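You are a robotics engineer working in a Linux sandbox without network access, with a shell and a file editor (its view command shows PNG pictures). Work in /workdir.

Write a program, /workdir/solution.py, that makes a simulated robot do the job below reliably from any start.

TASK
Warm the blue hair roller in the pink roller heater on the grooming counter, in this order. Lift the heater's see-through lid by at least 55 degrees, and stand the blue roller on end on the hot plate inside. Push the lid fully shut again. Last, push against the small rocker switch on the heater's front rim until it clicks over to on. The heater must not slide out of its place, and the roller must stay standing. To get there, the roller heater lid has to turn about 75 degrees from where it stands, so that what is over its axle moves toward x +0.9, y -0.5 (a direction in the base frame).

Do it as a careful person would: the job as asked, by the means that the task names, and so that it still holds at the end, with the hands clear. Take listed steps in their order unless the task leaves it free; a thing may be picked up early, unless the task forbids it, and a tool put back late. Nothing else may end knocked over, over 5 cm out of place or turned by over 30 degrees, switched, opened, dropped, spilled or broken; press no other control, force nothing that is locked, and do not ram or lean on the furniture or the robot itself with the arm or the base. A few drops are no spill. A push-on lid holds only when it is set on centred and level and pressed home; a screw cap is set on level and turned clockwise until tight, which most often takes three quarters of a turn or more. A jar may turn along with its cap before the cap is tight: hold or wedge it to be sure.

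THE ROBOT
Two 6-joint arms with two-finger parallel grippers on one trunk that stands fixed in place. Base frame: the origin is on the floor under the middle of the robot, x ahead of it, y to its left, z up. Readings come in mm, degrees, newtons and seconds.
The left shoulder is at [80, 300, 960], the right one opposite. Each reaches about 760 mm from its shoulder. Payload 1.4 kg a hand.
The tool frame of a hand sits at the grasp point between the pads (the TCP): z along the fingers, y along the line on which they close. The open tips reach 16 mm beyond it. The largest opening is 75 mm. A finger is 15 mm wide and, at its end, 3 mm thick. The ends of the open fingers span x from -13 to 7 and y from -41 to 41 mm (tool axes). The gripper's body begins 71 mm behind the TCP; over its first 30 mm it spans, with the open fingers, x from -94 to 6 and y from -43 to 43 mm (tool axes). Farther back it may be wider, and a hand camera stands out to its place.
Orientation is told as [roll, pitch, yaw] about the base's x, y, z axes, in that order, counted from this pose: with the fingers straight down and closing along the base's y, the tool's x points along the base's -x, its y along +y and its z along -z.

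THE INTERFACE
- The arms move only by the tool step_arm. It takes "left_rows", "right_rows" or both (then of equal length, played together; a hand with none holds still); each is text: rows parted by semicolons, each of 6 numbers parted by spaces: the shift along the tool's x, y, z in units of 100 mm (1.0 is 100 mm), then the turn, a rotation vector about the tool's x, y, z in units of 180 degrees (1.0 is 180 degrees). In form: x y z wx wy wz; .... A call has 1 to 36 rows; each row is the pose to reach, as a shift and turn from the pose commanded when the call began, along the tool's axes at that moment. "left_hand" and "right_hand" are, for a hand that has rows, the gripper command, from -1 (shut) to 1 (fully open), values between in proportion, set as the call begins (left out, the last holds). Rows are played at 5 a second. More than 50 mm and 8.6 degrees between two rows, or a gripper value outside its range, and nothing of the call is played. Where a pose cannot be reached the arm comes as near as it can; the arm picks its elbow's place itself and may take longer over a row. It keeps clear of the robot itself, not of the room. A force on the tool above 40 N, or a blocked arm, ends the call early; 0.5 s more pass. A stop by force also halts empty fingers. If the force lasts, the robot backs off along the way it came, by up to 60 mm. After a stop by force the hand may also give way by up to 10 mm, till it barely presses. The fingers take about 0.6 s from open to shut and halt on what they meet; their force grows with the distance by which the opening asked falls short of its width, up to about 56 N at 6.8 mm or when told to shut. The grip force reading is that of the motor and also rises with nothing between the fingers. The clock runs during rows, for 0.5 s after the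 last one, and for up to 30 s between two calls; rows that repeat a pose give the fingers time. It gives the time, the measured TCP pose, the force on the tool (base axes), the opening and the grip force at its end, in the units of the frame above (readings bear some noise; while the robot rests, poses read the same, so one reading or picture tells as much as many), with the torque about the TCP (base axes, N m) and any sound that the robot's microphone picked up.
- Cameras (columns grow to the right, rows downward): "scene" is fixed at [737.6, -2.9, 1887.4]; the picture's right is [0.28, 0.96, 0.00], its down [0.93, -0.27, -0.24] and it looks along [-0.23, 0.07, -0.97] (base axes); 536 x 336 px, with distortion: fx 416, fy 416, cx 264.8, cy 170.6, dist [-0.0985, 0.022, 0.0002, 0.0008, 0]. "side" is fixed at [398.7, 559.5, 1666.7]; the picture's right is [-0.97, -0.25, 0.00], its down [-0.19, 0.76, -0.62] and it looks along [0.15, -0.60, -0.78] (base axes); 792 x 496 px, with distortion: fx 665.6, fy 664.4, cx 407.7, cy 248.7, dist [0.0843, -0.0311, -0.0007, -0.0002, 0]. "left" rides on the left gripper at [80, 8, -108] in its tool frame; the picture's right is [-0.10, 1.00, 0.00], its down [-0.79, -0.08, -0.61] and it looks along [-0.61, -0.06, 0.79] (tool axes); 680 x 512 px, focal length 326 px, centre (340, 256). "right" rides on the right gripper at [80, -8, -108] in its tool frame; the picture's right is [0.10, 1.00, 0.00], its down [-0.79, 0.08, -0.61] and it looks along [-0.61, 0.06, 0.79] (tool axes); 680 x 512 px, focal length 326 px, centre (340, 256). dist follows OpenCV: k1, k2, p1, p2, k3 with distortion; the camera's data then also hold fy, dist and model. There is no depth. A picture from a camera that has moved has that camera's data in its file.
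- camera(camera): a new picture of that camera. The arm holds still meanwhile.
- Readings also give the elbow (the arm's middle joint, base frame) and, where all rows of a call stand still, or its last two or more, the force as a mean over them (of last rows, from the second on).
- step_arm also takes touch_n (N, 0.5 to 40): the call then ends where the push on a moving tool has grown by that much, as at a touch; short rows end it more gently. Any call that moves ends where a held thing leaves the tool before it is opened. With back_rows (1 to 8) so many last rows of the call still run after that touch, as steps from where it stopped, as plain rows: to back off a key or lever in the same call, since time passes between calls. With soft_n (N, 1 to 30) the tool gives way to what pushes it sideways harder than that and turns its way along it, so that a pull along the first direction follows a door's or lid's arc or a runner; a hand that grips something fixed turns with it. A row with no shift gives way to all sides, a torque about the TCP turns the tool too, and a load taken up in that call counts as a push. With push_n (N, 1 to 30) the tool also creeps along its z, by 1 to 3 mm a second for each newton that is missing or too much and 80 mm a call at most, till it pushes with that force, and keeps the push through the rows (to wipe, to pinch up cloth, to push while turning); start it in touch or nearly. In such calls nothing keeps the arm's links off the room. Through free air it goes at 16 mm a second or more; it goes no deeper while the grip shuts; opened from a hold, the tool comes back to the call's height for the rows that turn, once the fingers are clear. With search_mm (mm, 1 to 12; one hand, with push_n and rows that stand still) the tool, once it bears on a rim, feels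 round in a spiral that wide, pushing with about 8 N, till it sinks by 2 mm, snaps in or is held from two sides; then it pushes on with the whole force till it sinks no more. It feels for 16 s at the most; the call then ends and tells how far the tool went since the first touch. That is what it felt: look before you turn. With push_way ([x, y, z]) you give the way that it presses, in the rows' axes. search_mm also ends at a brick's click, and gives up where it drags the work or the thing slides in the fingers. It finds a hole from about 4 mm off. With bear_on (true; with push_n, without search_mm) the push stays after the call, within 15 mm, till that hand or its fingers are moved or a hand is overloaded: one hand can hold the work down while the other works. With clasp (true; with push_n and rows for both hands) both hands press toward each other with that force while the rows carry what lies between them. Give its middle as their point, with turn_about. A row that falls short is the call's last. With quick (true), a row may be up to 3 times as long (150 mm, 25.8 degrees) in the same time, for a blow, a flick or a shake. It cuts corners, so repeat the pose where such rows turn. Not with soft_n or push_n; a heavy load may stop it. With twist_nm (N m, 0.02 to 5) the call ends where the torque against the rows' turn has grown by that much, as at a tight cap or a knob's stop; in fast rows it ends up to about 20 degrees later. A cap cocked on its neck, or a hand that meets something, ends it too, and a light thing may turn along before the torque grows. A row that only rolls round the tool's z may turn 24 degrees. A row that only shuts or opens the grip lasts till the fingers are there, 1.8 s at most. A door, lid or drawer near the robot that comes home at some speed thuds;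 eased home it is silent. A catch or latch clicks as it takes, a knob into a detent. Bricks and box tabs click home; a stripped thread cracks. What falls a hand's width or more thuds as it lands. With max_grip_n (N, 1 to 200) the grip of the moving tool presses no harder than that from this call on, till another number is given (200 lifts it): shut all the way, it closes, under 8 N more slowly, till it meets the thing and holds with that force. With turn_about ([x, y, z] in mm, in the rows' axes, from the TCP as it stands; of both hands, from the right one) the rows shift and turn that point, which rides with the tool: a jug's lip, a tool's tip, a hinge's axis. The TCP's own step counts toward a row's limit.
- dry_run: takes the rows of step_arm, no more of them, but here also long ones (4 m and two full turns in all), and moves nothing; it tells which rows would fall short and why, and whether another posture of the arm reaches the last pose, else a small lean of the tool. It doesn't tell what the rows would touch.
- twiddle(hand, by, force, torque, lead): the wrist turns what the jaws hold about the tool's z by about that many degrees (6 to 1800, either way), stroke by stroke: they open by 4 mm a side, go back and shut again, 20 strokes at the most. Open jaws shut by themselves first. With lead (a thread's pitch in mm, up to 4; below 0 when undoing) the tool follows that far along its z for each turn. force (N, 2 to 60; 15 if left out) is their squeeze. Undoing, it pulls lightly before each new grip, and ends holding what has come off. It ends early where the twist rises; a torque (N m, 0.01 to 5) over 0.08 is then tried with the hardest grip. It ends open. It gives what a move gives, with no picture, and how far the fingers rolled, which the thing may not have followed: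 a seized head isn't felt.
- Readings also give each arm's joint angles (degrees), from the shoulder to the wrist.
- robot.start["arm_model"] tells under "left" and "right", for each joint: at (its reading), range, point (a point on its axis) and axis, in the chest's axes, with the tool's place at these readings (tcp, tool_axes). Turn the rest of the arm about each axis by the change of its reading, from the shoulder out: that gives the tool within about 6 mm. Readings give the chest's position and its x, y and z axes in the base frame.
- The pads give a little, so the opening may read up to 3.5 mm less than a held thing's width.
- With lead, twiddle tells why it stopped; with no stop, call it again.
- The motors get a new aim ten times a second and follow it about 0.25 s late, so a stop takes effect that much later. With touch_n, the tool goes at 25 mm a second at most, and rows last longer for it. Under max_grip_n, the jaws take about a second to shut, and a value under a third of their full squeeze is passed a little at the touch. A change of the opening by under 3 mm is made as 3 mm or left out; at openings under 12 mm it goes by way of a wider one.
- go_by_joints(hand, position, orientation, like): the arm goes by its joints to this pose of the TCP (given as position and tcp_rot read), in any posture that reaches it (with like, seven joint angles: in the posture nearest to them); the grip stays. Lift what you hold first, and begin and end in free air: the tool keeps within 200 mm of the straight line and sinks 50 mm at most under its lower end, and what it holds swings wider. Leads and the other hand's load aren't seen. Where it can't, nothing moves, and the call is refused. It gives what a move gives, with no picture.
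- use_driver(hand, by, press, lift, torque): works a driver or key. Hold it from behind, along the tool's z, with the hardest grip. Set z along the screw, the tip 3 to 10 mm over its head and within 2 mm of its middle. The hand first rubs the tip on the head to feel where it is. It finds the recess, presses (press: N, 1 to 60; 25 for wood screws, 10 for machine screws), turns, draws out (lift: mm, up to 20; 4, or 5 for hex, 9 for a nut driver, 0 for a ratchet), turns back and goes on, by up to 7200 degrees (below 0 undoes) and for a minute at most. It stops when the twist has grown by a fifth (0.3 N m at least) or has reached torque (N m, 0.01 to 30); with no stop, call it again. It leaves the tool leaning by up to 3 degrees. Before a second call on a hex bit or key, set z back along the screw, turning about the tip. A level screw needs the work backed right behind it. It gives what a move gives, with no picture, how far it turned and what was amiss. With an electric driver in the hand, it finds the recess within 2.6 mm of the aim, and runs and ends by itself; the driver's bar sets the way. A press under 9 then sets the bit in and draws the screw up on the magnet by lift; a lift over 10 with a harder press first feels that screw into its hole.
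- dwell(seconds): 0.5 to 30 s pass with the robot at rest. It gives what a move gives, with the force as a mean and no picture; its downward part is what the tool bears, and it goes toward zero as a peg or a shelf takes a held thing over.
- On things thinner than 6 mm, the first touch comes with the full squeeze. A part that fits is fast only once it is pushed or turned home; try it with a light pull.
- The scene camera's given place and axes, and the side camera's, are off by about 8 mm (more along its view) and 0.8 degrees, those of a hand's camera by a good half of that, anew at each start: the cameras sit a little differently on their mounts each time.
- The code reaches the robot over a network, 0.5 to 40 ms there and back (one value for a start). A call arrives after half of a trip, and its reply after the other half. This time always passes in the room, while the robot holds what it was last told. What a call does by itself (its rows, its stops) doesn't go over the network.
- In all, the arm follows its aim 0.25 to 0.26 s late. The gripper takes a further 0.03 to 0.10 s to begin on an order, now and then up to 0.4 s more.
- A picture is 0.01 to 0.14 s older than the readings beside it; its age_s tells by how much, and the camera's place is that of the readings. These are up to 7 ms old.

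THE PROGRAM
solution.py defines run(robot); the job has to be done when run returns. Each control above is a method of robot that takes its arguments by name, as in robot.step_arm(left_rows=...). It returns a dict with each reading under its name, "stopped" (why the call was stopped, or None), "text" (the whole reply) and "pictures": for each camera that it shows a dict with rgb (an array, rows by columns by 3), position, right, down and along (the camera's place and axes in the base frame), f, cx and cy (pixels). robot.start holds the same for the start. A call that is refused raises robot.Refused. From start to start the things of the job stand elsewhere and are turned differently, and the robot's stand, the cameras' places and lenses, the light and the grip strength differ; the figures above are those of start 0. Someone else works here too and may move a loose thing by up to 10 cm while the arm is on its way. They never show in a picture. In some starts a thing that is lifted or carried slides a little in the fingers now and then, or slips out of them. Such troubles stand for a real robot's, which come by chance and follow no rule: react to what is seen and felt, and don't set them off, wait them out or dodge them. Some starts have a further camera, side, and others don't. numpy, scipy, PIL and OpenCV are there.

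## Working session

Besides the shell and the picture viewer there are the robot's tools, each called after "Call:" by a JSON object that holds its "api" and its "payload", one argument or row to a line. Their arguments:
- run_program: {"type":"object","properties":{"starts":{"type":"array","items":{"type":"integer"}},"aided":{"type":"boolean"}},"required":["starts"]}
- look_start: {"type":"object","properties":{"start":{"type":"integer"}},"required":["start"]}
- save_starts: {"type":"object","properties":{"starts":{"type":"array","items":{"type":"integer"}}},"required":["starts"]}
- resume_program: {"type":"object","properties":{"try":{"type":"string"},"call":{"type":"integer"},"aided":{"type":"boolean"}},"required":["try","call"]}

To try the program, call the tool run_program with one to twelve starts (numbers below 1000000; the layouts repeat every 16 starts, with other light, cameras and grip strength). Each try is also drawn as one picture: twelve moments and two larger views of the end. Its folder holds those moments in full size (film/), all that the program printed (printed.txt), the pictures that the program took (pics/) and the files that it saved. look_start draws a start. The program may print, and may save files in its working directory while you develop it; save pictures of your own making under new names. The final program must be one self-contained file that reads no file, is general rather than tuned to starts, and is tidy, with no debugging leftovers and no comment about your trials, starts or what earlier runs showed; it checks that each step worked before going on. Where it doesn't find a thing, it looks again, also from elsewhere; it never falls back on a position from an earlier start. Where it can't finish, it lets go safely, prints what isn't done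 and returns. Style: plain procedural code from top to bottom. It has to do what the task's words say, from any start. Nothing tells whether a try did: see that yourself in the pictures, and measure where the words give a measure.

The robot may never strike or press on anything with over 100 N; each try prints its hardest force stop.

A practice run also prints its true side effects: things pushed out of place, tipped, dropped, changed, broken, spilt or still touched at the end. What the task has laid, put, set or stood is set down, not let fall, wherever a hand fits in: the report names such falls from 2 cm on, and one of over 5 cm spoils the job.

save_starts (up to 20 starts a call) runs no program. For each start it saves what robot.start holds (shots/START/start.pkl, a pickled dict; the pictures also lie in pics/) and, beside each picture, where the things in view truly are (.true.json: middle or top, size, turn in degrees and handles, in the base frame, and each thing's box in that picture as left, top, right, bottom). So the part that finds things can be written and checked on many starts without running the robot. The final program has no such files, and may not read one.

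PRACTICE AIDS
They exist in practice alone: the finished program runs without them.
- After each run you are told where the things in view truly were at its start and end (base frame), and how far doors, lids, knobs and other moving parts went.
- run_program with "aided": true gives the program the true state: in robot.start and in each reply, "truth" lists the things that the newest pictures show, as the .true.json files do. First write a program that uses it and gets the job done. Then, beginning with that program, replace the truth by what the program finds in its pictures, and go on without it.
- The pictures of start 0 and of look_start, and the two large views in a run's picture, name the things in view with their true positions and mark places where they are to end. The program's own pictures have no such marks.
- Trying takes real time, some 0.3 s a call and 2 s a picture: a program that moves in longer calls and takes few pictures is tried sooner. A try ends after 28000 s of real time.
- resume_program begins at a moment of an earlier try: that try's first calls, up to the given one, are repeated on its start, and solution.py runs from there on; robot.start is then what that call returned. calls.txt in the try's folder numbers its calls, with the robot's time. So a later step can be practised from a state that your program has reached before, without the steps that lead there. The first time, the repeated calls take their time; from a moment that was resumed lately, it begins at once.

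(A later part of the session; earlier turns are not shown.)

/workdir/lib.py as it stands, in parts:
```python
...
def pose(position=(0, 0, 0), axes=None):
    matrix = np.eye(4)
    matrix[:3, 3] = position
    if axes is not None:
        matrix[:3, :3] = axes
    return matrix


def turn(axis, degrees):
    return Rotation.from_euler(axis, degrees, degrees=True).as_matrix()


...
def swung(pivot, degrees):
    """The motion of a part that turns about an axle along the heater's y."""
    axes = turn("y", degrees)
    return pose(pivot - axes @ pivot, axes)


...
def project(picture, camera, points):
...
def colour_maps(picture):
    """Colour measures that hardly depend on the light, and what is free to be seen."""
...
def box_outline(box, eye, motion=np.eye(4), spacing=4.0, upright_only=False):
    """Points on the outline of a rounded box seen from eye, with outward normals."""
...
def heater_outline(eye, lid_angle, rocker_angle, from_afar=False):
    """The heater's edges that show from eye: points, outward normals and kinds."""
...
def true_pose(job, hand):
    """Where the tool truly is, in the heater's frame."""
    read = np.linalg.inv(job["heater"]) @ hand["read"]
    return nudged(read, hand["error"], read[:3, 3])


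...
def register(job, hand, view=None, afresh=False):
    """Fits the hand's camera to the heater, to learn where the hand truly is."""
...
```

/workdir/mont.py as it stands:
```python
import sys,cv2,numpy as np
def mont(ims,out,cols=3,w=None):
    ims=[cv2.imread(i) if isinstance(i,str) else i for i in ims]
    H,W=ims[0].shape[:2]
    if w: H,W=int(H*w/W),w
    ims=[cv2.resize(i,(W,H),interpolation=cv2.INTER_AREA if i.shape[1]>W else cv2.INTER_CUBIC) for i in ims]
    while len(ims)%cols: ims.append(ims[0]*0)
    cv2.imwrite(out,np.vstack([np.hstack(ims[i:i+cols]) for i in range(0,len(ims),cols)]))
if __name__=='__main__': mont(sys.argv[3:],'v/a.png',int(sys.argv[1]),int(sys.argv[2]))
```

```bash
cd /workdir && cat runs/005_start0/log.txt; echo; cat runs/005_start5/log.txt; ls runs/005_start0/pics | head -80 | tr '\n' ' '
```

```text
[3] register left [-1.0, 0.4, 9.0] [3.3, -2.7, -2.2] doubt [1.3, 0.8, 0.8] 245 0.99
[5] register left [-5.6, -5.5, 6.4] [0.0, 0.5, 0.3] doubt [1.2, 0.9, 0.5] 123 1.0
[5]  t 8.5 tcp [-105.3, -4.4, 112.6] lag [0.3, 1.1, 6.1] F [0.1, -0.4, 2.7] w 30.5 [-0.0, -12.0, [667.0, 158.0, 882.0], -120.0]
[12] register left [-0.5, 0.1, 0.3] [0.2, 0.0, -0.0] doubt [0.8, 0.3, 0.4] 107 0.81
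[12] pre t 15.2 tcp [-79.2, -2.7, 92.5] lag [1.1, 0.2, 5.5] F [-2.2, -0.2, 3.3] w 30.5 [-0.0, -12.0, [667.0, 158.0, 882.0], -120.0]
[15] in t 19.1 tcp [-61.2, -2.0, 92.3] lag [-4.1, 0.9, 3.2] F [-6.4, -1.4, 3.0] w 30.2 [0.1, -12.0, [669.0, 157.0, 882.0], -120.0]
[18] 0 ph 15 sl 96 t 20.2 tcp [-60.4, -1.5, 92.7] lag [-3.2, 1.4, -6.4] F [-4.4, -0.4, -1.8] w 30.5 [-0.0, -12.0, [670.0, 157.0, 882.0], -120.0]
[20] 3 ph 16 sl 96 t 21.1 tcp [-61.6, -1.7, 93.0] lag [-5.9, 1.0, -13.3] F [-2.2, -0.2, -2.7] w 30.2 [-0.0, -12.0, [670.0, 157.0, 882.0], -120.0]
[22] 6 ph 17 sl 96 t 22.1 tcp [-61.7, -1.3, 97.0] lag [-7.8, 1.3, -16.4] F [-3.1, -0.9, -2.5] w 30.2 [0.2, -12.0, [670.0, 157.0, 882.0], -120.0]
[24] 10 ph 18 sl 96 t 23.3 tcp [-58.1, 0.8, 108.0] lag [-7.2, 3.3, -14.7] F [-3.4, -0.8, -2.5] w 30.2 [5.0, -12.0, [670.0, 157.0, 882.0], -120.0]
[26] 15 ph 20 sl 97 t 24.4 tcp [-53.2, 2.7, 120.1] lag [-6.9, 5.1, -14.0] F [-2.3, -0.0, -2.2] w 30.2 [10.5, -12.0, [670.0, 157.0, 882.0], -120.0]
[28] 20 ph 21 sl 97 t 25.6 tcp [-47.6, 4.0, 131.3] lag [-7.0, 6.4, -13.8] F [-1.5, -1.1, -2.7] w 30.2 [15.6, -12.0, [670.0, 157.0, 882.0], -120.0]
[30] 30 ph 24 sl 98 t 27.1 tcp [-31.3, 1.2, 163.8] lag [-4.6, 3.3, -1.6] F [-5.8, -0.4, -1.2] w 30.5 [27.4, -12.0, [670.0, 157.0, 882.0], -120.0]
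[32] 40 ph 27 sl 82 t 28.6 tcp [-15.1, 0.9, 181.8] lag [-5.6, 2.7, -1.3] F [-6.8, -0.1, -1.4] w 30.5 [37.1, -12.0, [670.0, 157.0, 882.0], -120.0]
[34] 50 ph 30 sl 48 t 30.2 tcp [5.3, 1.2, 198.0] lag [-5.2, 2.7, 0.3] F [-10.8, -1.7, -4.3] w 30.5 [48.1, -12.0, [670.0, 157.0, 882.0], -120.0]
[36] 60 ph 33 sl 12 t 31.8 tcp [29.6, 1.9, 212.9] lag [-3.1, 3.1, 4.2] F [4.3, 1.7, 2.9] w 30.5 [60.3, -12.0, [670.0, 157.0, 882.0], -120.0]
[38] 65 ph 30 sl 11 t 32.9 tcp [38.2, 1.5, 215.2] lag [-5.0, 2.9, 2.7] F [-0.1, 1.0, 0.8] w 30.5 [64.3, -12.0, [670.0, 157.0, 882.0], -120.0]
[40] 70 ph 28 sl 9 t 34.0 tcp [49.0, 0.6, 218.1] lag [-4.8, 2.2, 2.8] F [-3.9, -0.6, 0.0] w 30.5 [69.1, -12.0, [670.0, 157.0, 882.0], -120.0]
[42] 75 ph 24 sl 11 t 35.2 tcp [61.7, -0.2, 219.9] lag [-2.7, 1.9, 3.0] F [-2.1, -0.2, 1.1] w 30.5 [75.3, -12.0, [670.0, 157.0, 882.0], -120.0]
[45] out t 37.2 tcp [21.9, -2.6, 208.8] lag [2.5, -0.6, -8.1] F [7.2, 0.9, 1.0] w 30.5 [67.4, -12.0, [670.0, 157.0, 882.0], -120.0]
[63] end t 55.8 tcp [-13.4, -74.4, 136.7] lag [-3.4, 0.6, 6.7] F [-4.8, -8.2, -1.9] w 40.0 [67.4, -12.0, [670.0, 157.0, 882.0], -120.0]

[3] register left [-3.4, 5.7, -9.7] [-2.0, 2.6, 1.5] doubt [1.2, 0.7, 0.9] 262 0.99
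[5] register left [8.1, 5.1, -8.0] [0.2, 0.1, -0.7] doubt [1.0, 0.6, 0.4] 123 0.94
[5]  t 9.1 tcp [-90.6, 7.5, 100.3] lag [1.2, 2.4, 8.4] F [-0.4, 1.4, 1.8] w 30.4 [-0.0, -12.0, [717.0, 58.0, 882.0], -120.0]
[9] register left [0.8, 0.1, -0.1] [0.0, 0.3, -0.3] doubt [0.7, 0.3, 0.3] 123 0.86
[10] pre t 13.9 tcp [-78.3, -1.8, 92.5] lag [-0.5, 1.4, 4.8] F [-3.3, 1.0, 1.3] w 30.4 [-0.0, -12.0, [717.0, 58.0, 882.0], -120.0]
[16] in t 20.1 tcp [-59.9, -0.9, 93.6] lag [-1.7, 5.4, 13.6] F [-5.1, -0.0, 4.4] w 30.4 [-0.0, -12.0, [720.0, 57.0, 882.0], -120.0]
[19] 0 ph 15 sl 83 t 21.3 tcp [-60.2, -1.7, 92.6] lag [-1.9, 4.6, 2.6] F [-3.2, 0.6, 0.1] w 30.4 [-0.0, -12.0, [720.0, 57.0, 882.0], -120.0]
[21] 3 ph 16 sl 83 t 22.3 tcp [-60.0, -1.8, 93.5] lag [-3.2, 4.5, -3.7] F [-5.1, 0.2, -1.1] w 30.4 [-0.0, -12.0, [721.0, 57.0, 882.0], -120.0]
[23] 6 ph 17 sl 83 t 23.3 tcp [-58.4, -1.8, 93.0] lag [-3.4, 4.4, -11.3] F [-3.5, 0.3, -1.6] w 30.4 [0.4, -12.0, [722.0, 56.0, 882.0], -120.0]
[25] 10 ph 18 sl 84 t 24.4 tcp [-58.3, -1.3, 91.4] lag [-6.4, 4.8, -22.3] F [-3.8, -0.1, -2.2] w 30.4 [0.4, -12.0, [722.0, 56.0, 882.0], -120.0]
[27] 15 ph 20 sl 84 t 25.6 tcp [-52.1, 0.9, 108.1] lag [-4.8, 7.0, -16.9] F [-5.6, -0.6, -2.6] w 30.4 [8.7, -12.0, [722.0, 56.0, 882.0], -120.0]
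[29] 20 ph 21 sl 84 t 26.8 tcp [-45.5, 1.1, 126.4] lag [-3.8, 7.1, -9.6] F [-2.9, 0.2, -1.6] w 30.4 [13.3, -12.0, [722.0, 56.0, 882.0], -120.0]
[31] 30 ph 24 sl 66 t 28.4 tcp [-32.7, -0.6, 154.6] lag [-5.0, 5.2, -1.7] F [-7.4, 0.5, -1.4] w 30.4 [23.1, -12.0, [722.0, 56.0, 882.0], -120.0]
[33] 40 ph 27 sl 35 t 29.9 tcp [-13.4, -0.8, 174.9] lag [-3.0, 4.9, 0.8] F [-8.4, 0.1, -1.2] w 30.4 [34.0, -12.0, [722.0, 56.0, 882.0], -120.0]
[35] 50 ph 28 sl 8 t 31.5 tcp [5.4, -0.5, 189.4] lag [-3.4, 5.1, 0.9] F [-10.8, -0.8, -2.7] w 30.4 [43.8, -12.0, [722.0, 56.0, 882.0], -120.0]
[37] 60 ph 20 sl 11 t 33.3 tcp [24.1, -2.8, 205.5] lag [-3.3, 3.2, 7.1] F [-0.4, -0.3, 1.9] w 30.4 [56.5, -12.0, [722.0, 56.0, 882.0], -120.0]
[39] 65 ph 16 sl 9 t 34.5 tcp [34.7, -2.8, 210.0] lag [-2.8, 3.4, 8.2] F [-10.0, -0.9, -1.5] w 30.4 [62.5, -12.0, [722.0, 56.0, 882.0], -120.0]
[41] 70 ph 12 sl 8 t 35.8 tcp [43.4, -3.0, 214.2] lag [-4.3, 3.5, 10.2] F [-3.8, 0.8, 1.0] w 30.4 [67.9, -12.0, [722.0, 56.0, 882.0], -120.0]
[43] 75 ph 6 sl 9 t 37.4 tcp [53.6, -3.0, 214.8] lag [-3.9, 3.8, 10.1] F [-1.4, 0.6, 1.1] w 30.4 [74.0, -12.0, [722.0, 56.0, 882.0], -120.0]
[46] out t 39.4 tcp [12.7, -4.5, 201.2] lag [0.2, 2.2, -3.5] F [8.0, -0.7, 1.6] w 30.4 [62.0, -12.0, [722.0, 56.0, 882.0], -120.0]
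[64] end t 58.0 tcp [-7.6, -76.8, 139.2] lag [2.4, -1.8, 9.2] F [-4.7, -7.3, -0.9] w 40.0 [61.8, -12.0, [722.0, 56.0, 882.0], -120.0]
000_left.json 000_left.png 000_right.json 000_right.png 000_scene.json 000_scene.png 000_side.json 000_side.png 003_left.json 003_left.png 006_left.json 006_left.png 014_left.json 014_left.png 018_left.json 018_left.png 021_scene.json 021_scene.png 023_scene.json 023_scene.png 025_scene.json 025_scene.png 027_side.json 027_side.png 029_scene.json 029_scene.png 031_scene.json 031_scene.png 033_scene.json 033_scene.png 035_side.json 035_side.png 037_scene.json 037_scene.png 039_scene.json 039_scene.png 041_scene.json 041_scene.png 043_scene.json 043_scene.png 045_side.json 045_side.png 046_left.json 046_left.png 048_left.json 048_left.png 051_left.json 051_left.png 053_left.json 053_left.png 056_left.json 056_left.png 058_scene.json 058_scene.png 059_side.json 059_side.png 063_right.json 063_right.png 065_right.json 065_right.png 067_right.json 067_right.png 069_right.json 069_right.png 
```

View /workdir/runs/005_start0/film.png

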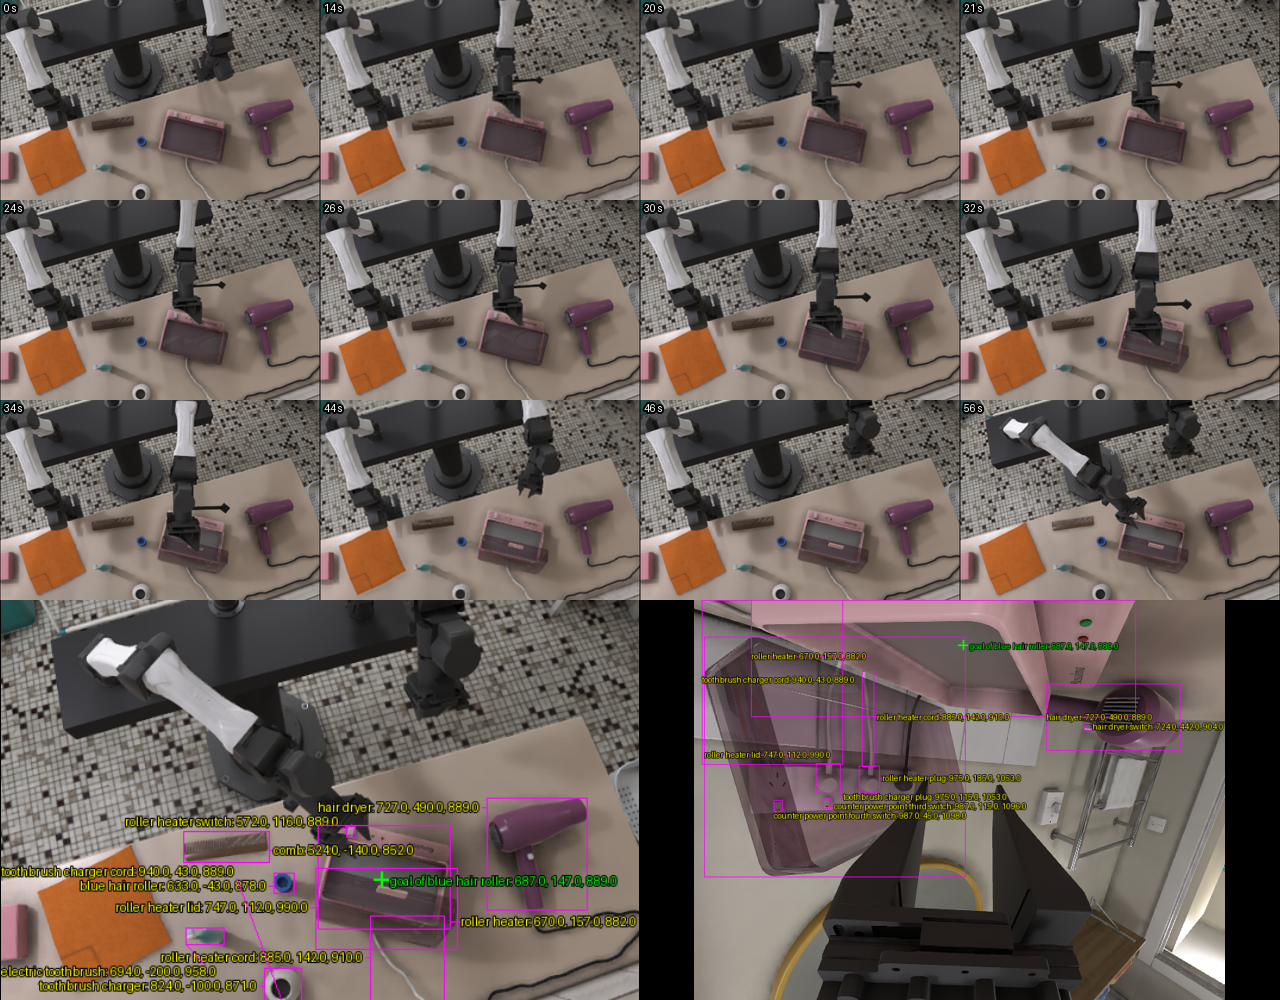

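```bash
cd /workdir && P=runs/005_start0/pics; python3 mont.py 3 620 $P/014_left.png $P/018_left.png $P/046_left.png $P/048_left.png $P/051_left.png $P/053_left.png $P/056_left.png $P/063_right.png $P/065_right.png
```

```text
(no output)
```

View /workdir/v/a.png

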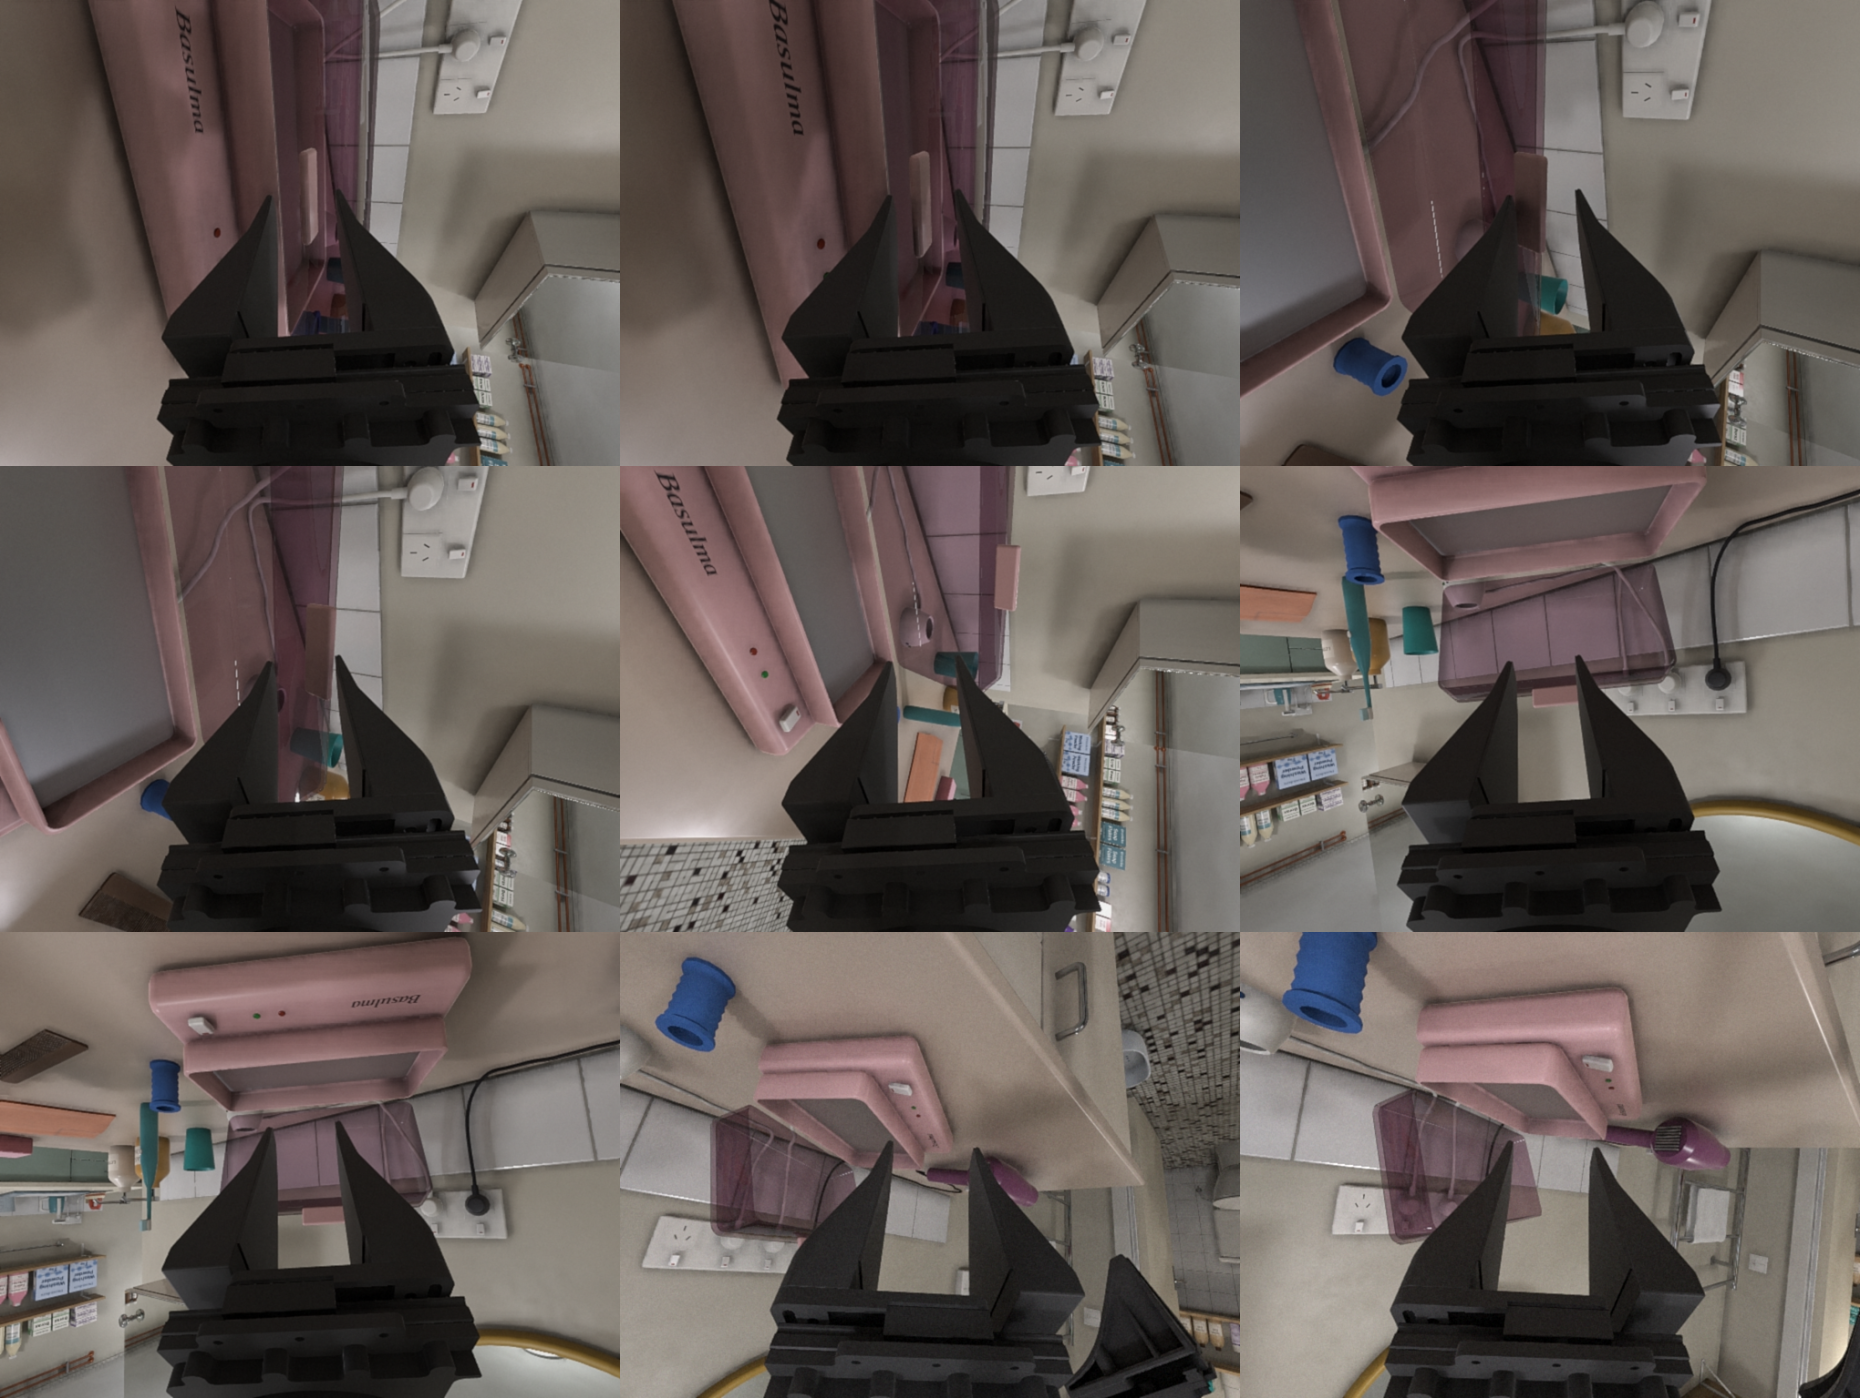

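```bash
cd /workdir && cat > logs.py <<'E'
import pickle,numpy as np,cv2,glob
import lib
from mont import mont
def load(run):
    return pickle.load(open(f'runs/{run}/log.pkl','rb'))
def pics(run):
    """(index, camera, picture, job, truth) for each camera call"""
    T={}
    for i,(name,kw,rep,job) in enumerate(load(run)):
        for t in rep.get('truth') or []: T[t['name']]=t
        if name=='camera': yield i,kw['camera'],rep['pictures'][kw['camera']],job,dict(T)
def bgr(p,gain=1.3): return np.clip(p['rgb'][...,::-1].astype(float)*gain,0,255).astype(np.uint8).copy()
def draw(p,cam,pts,cols=None,im=None,scale=1):
    if im is None:
        im=bgr(p)
        if scale!=1: im=cv2.resize(im,None,fx=scale,fy=scale,interpolation=cv2.INTER_CUBIC)
    for k,q in enumerate(lib.project(p,cam,pts)):
        c=(0,255,0) if cols is None else [(0,255,0),(255,255,0),(0,255,255),(0,0,255)][int(cols[k])]
        if abs(q).max()<5000: cv2.circle(im,tuple(np.round(((q+.5)*scale-.5)*8).astype(int)),8,c,-1,cv2.LINE_AA,3)
    return im
E
cat > t6.py <<'E'
from logs import *
import time
lib.trace=lambda *a: print('  ',*[np.round(v,1) if isinstance(v,np.ndarray) else v for v in a])
ims=[]
for run in ('005_start0','005_start5'):
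  for i,c,p,job,T in pics(run):
    if c in('left','right') and i>44:
        job['heater']=lib.pose(T['roller heater']['centre'][:2]+[850],lib.turn('z',-30)); job['lid']=T['roller heater lid']['now']
        h=job['hands'][c]; print(run,i,c,lib.true_pose(job,h)[:3,3].round())
        t=time.process_time(); ok=lib.register(job,h,(p,lib.colour_maps(p)),afresh=(c=='right')); print('   ',ok,round(time.process_time()-t,2))
        cam=lib.true_pose(job,h)@h['mount']
        o=lib.heater_outline(cam[:3,3],job['lid'],job['rocker'],True); im=draw(p,cam,o[0],o[2])
        o=lib.box_outline(lib.TAB,cam[:3,3],lib.swung(lib.HINGE,job['lid'])); im=draw(p,cam,o[0],np.full(len(o[0]),3),im)
        ims.append(im[:340])
mont(ims[1:8]+ims[9:11]+ims[11:15],'v/a.png',3)
E
python3 t6.py
```

```text
005_start0 45 left [ 19.  -3. 209.]
   register left [ 6.1 -1.7 -3.1] [-0.8  0.9 -0. ] doubt [1.  2.5 1.5] 84 0.75
    True 0.4
005_start0 47 left [-101.   -2.  186.]
   register left [ 2.9 -0.8  4.6] [0.4 0.7 0.3] doubt [0.4 1.2 0.6] 199 0.9735449735449735
    True 0.37
005_start0 49 left [-114.   -2.  192.]
   register left [ 3.6  3.9 -0.5] [-0.   0.1 -1. ] doubt [0.6 2.1 0.5] 131 0.7081081081081081
    True 0.43
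005_start0 51 left [-152.   -4.  167.]
   register left [ 4.8  0.2 -5.6] [ 0.5 -0.8  0.3] doubt [0.5 0.8 0.6] 188 0.6131386861313869
    True 0.5
005_start0 57 right [-133. -201.  154.]
   register right [-1.7  2.5  0.6] [ 0.3 -4.   1.6] doubt [0.8 0.8 0.9] 235 0.8739837398373984
    True 0.92
005_start0 59 right [ -64. -169.  125.]
   register right [-3.7  3.1 -0.1] [ 0.  -3.9  0.8] doubt [0.6 0.5 0.5] 205 0.7707509881422925
    True 0.75
005_start0 61 right [ -46. -130.  137.]
   register right [-5.4  3.   1. ] [-0.  -3.7  0.2] doubt [0.4 0.5 0.3] 132 0.5463414634146342
    True 0.76
005_start0 63 right [-17. -75. 137.]
   register right [-6.   1.2  1.3] [-0.3 -3.2  0. ] doubt [0.5 1.5 0.5] 108 0.5398773006134969
    True 0.82
005_start5 46 left [  7.  -5. 201.]
   register left [ 7.  -0.8 -2.3] [ 0.   1.1 -0.4] doubt [1.  2.4 1.1] 81 0.7043478260869566
    True 0.36
005_start5 48 left [-103.   -1.  188.]
   register left [ 2.3 -2.6  4.2] [-0.3  1.9 -0.3] doubt [0.4 1.3 0.6] 207 0.9795918367346939
    True 0.38
005_start5 50 left [-116.   -3.  193.]
   register left [-2.5 -9.8  8.5] [-0.   1.1  0.8] doubt [0.6 1.9 0.5] 137 0.7287234042553191
    True 0.41
005_start5 52 left [-153.   -4.  161.]
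   register left [-5.7 -8.8  5.8] [-0.4  0.   0.5] doubt [0.4 1.  0.5] 207 0.6233333333333333
    True 0.41
005_start5 58 right [-133. -203.  153.]
   register right [ 2.7 -4.4 -4.1] [-1.   0.2  1.4] doubt [1.  0.9 0.9] 214 0.8362068965517241
    True 0.84
005_start5 60 right [ -65. -168.  138.]
   register right [ 1.8 -2.1 -6.1] [-0.9  0.1  1.8] doubt [0.6 0.5 0.5] 201 0.6856060606060606
    True 0.75
005_start5 62 right [ -45. -131.  134.]
   register right [ 4.7 -3.6 -7.2] [-1.1 -0.1  1.2] doubt [0.4 0.4 0.3] 146 0.5915492957746479
    True 0.75
005_start5 64 right [-13. -78. 139.]
   register right [ 5.7 -2.5 -7.4] [-1.5 -0.   1.3] doubt [0.4 0.3 0.3] 118 0.6049382716049383
    True 0.76
```

View /workdir/v/a.png

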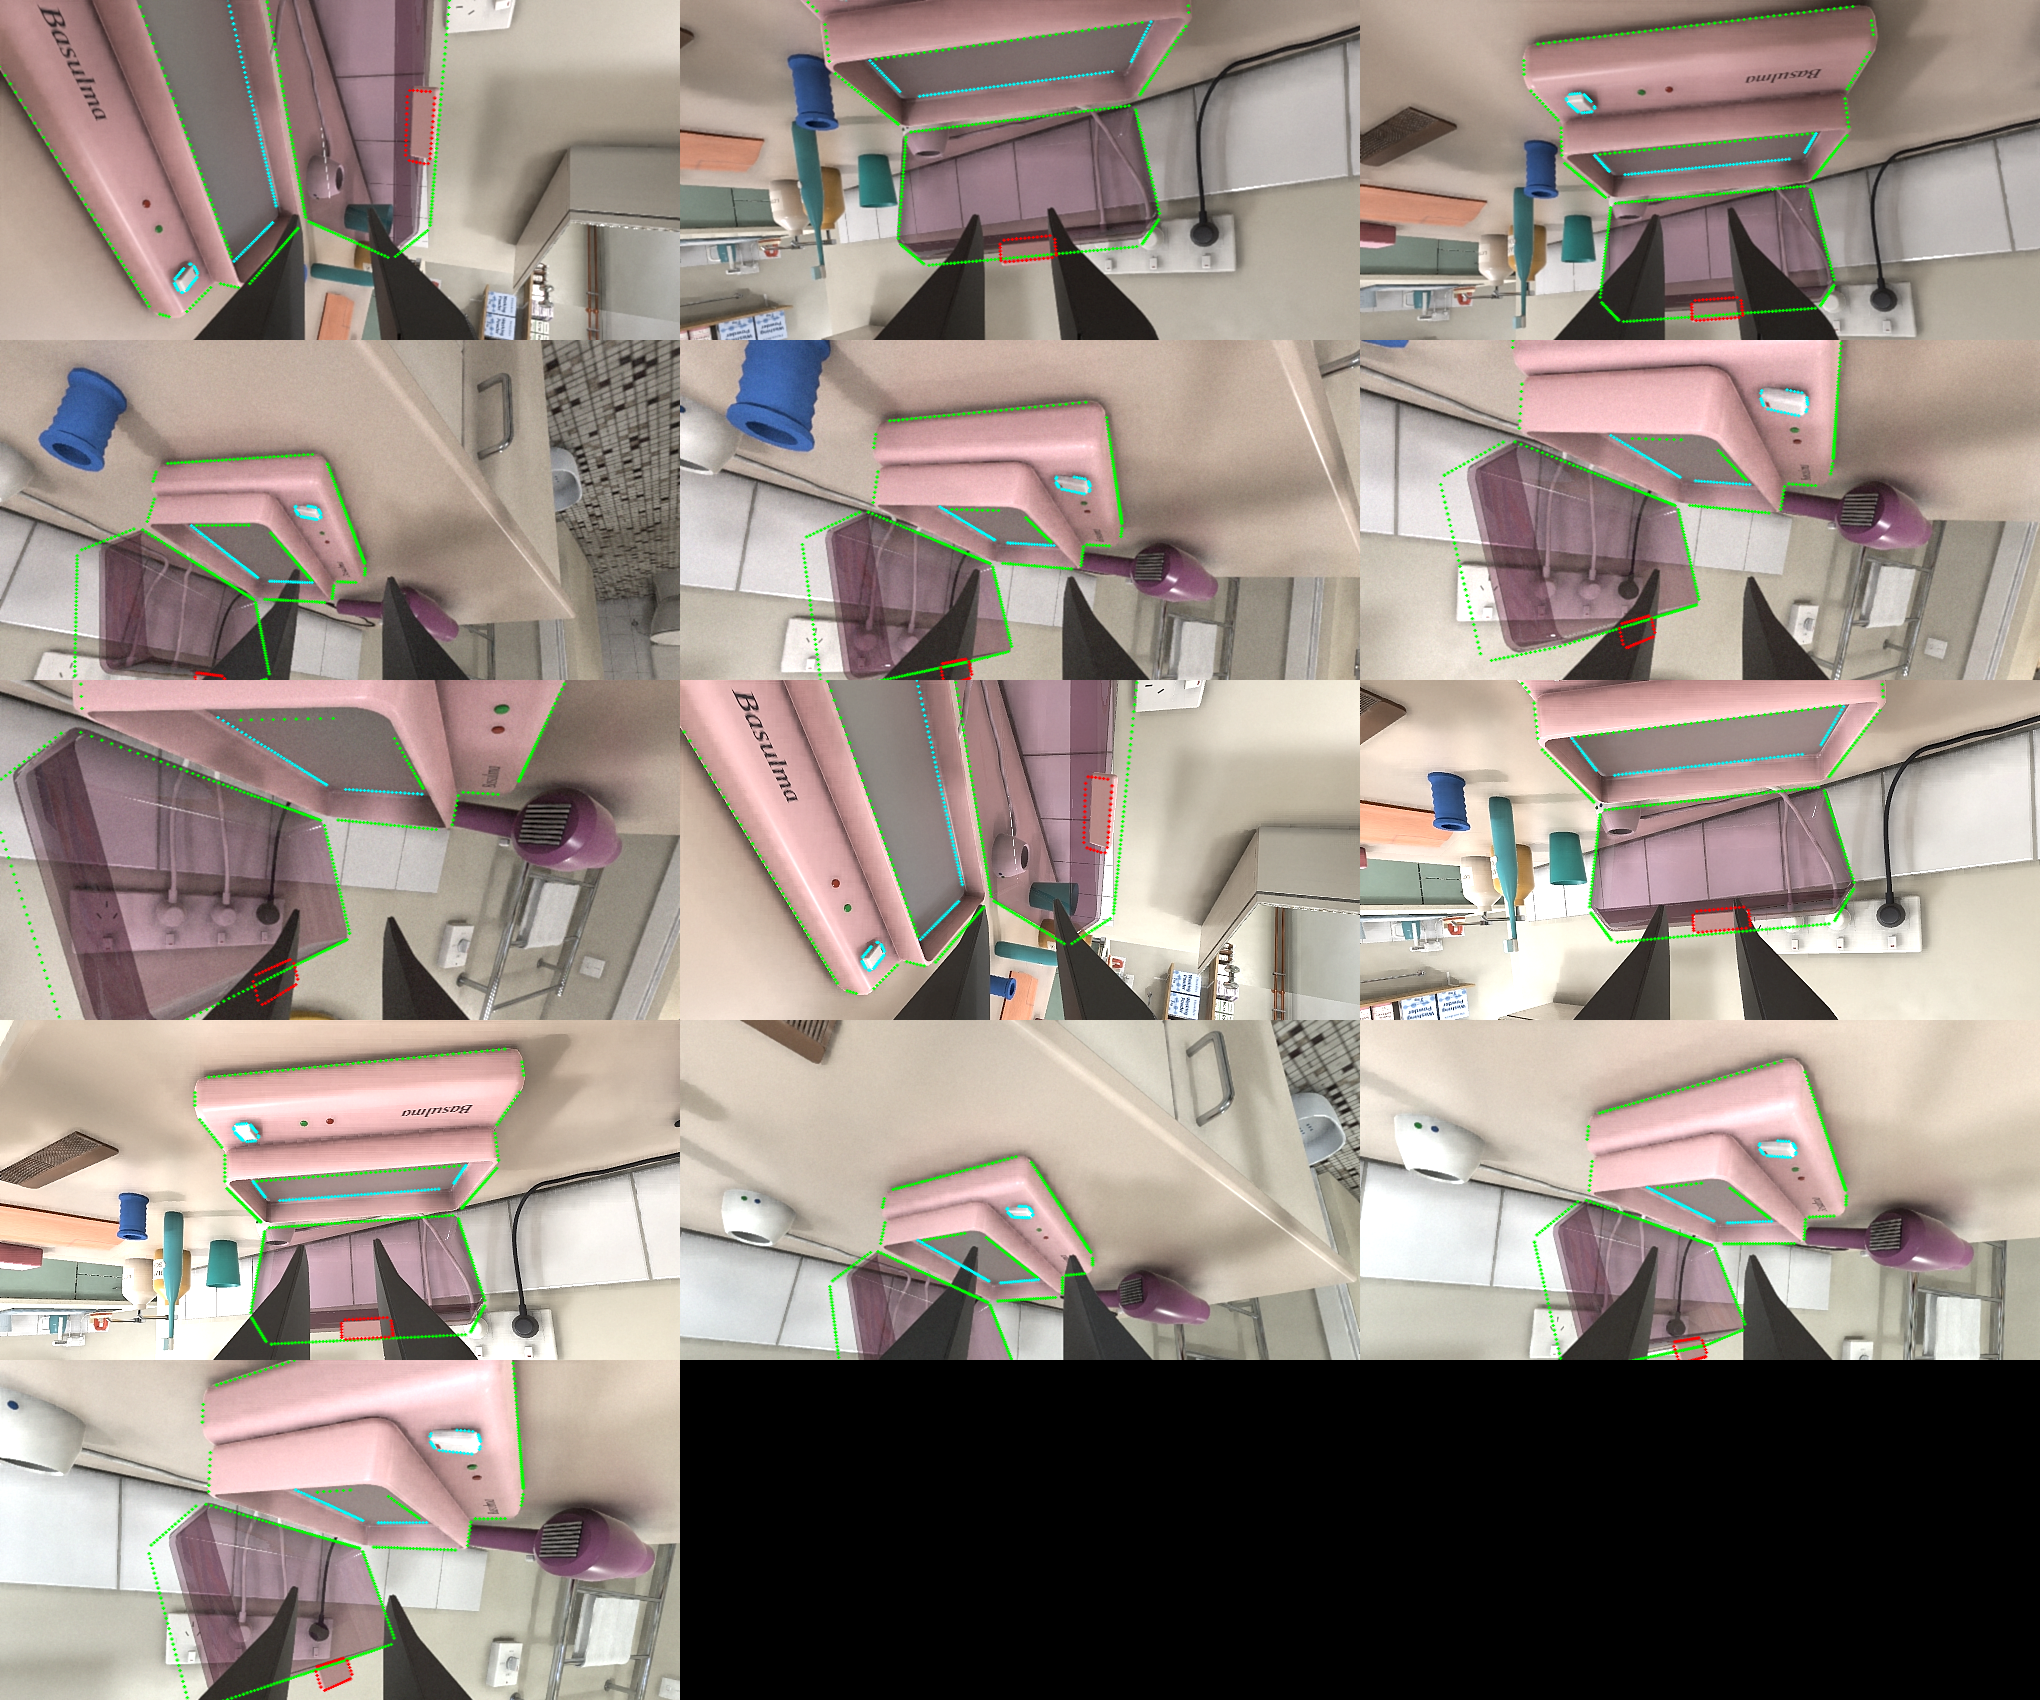

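```bash
cd /workdir && cat > t7.py <<'E'
from logs import *
from lib import *
lib.trace=lambda *a: None
V=[]
for run in ('005_start0','005_start5'):
  for i,c,p,job,T in pics(run):
    if c in('left','right') and i>44:
        job['heater']=lib.pose(T['roller heater']['centre'][:2]+[850],lib.turn('z',-30)); job['lid']=T['roller heater lid']['now']
        h=job['hands'][c]; m=colour_maps(p); register(job,h,(p,m),afresh=(c=='right'))
        V.append((p,m,true_pose(job,h)@h['mount'],job['lid']))
pickle.dump(V,open('v/open.pkl','wb'))
ims=[]
for k,box in ((6,(130,0,520,190)),(3,(150,60,540,250)),(1,(120,130,510,320)),(7,(0,0,390,190))):
    p,m,cam,lid=V[k]; o=heater_outline(cam[:3,3],lid,12,True)
    im=draw(p,cam,o[0],o[2],scale=2.5); x0,y0,x1,y1=[int(v*2.5) for v in box]; ims.append(im[y0:y1,x0:x1])
mont(ims,'v/a.png',2)
E
python3 t7.py
```

```text
(no output)
```

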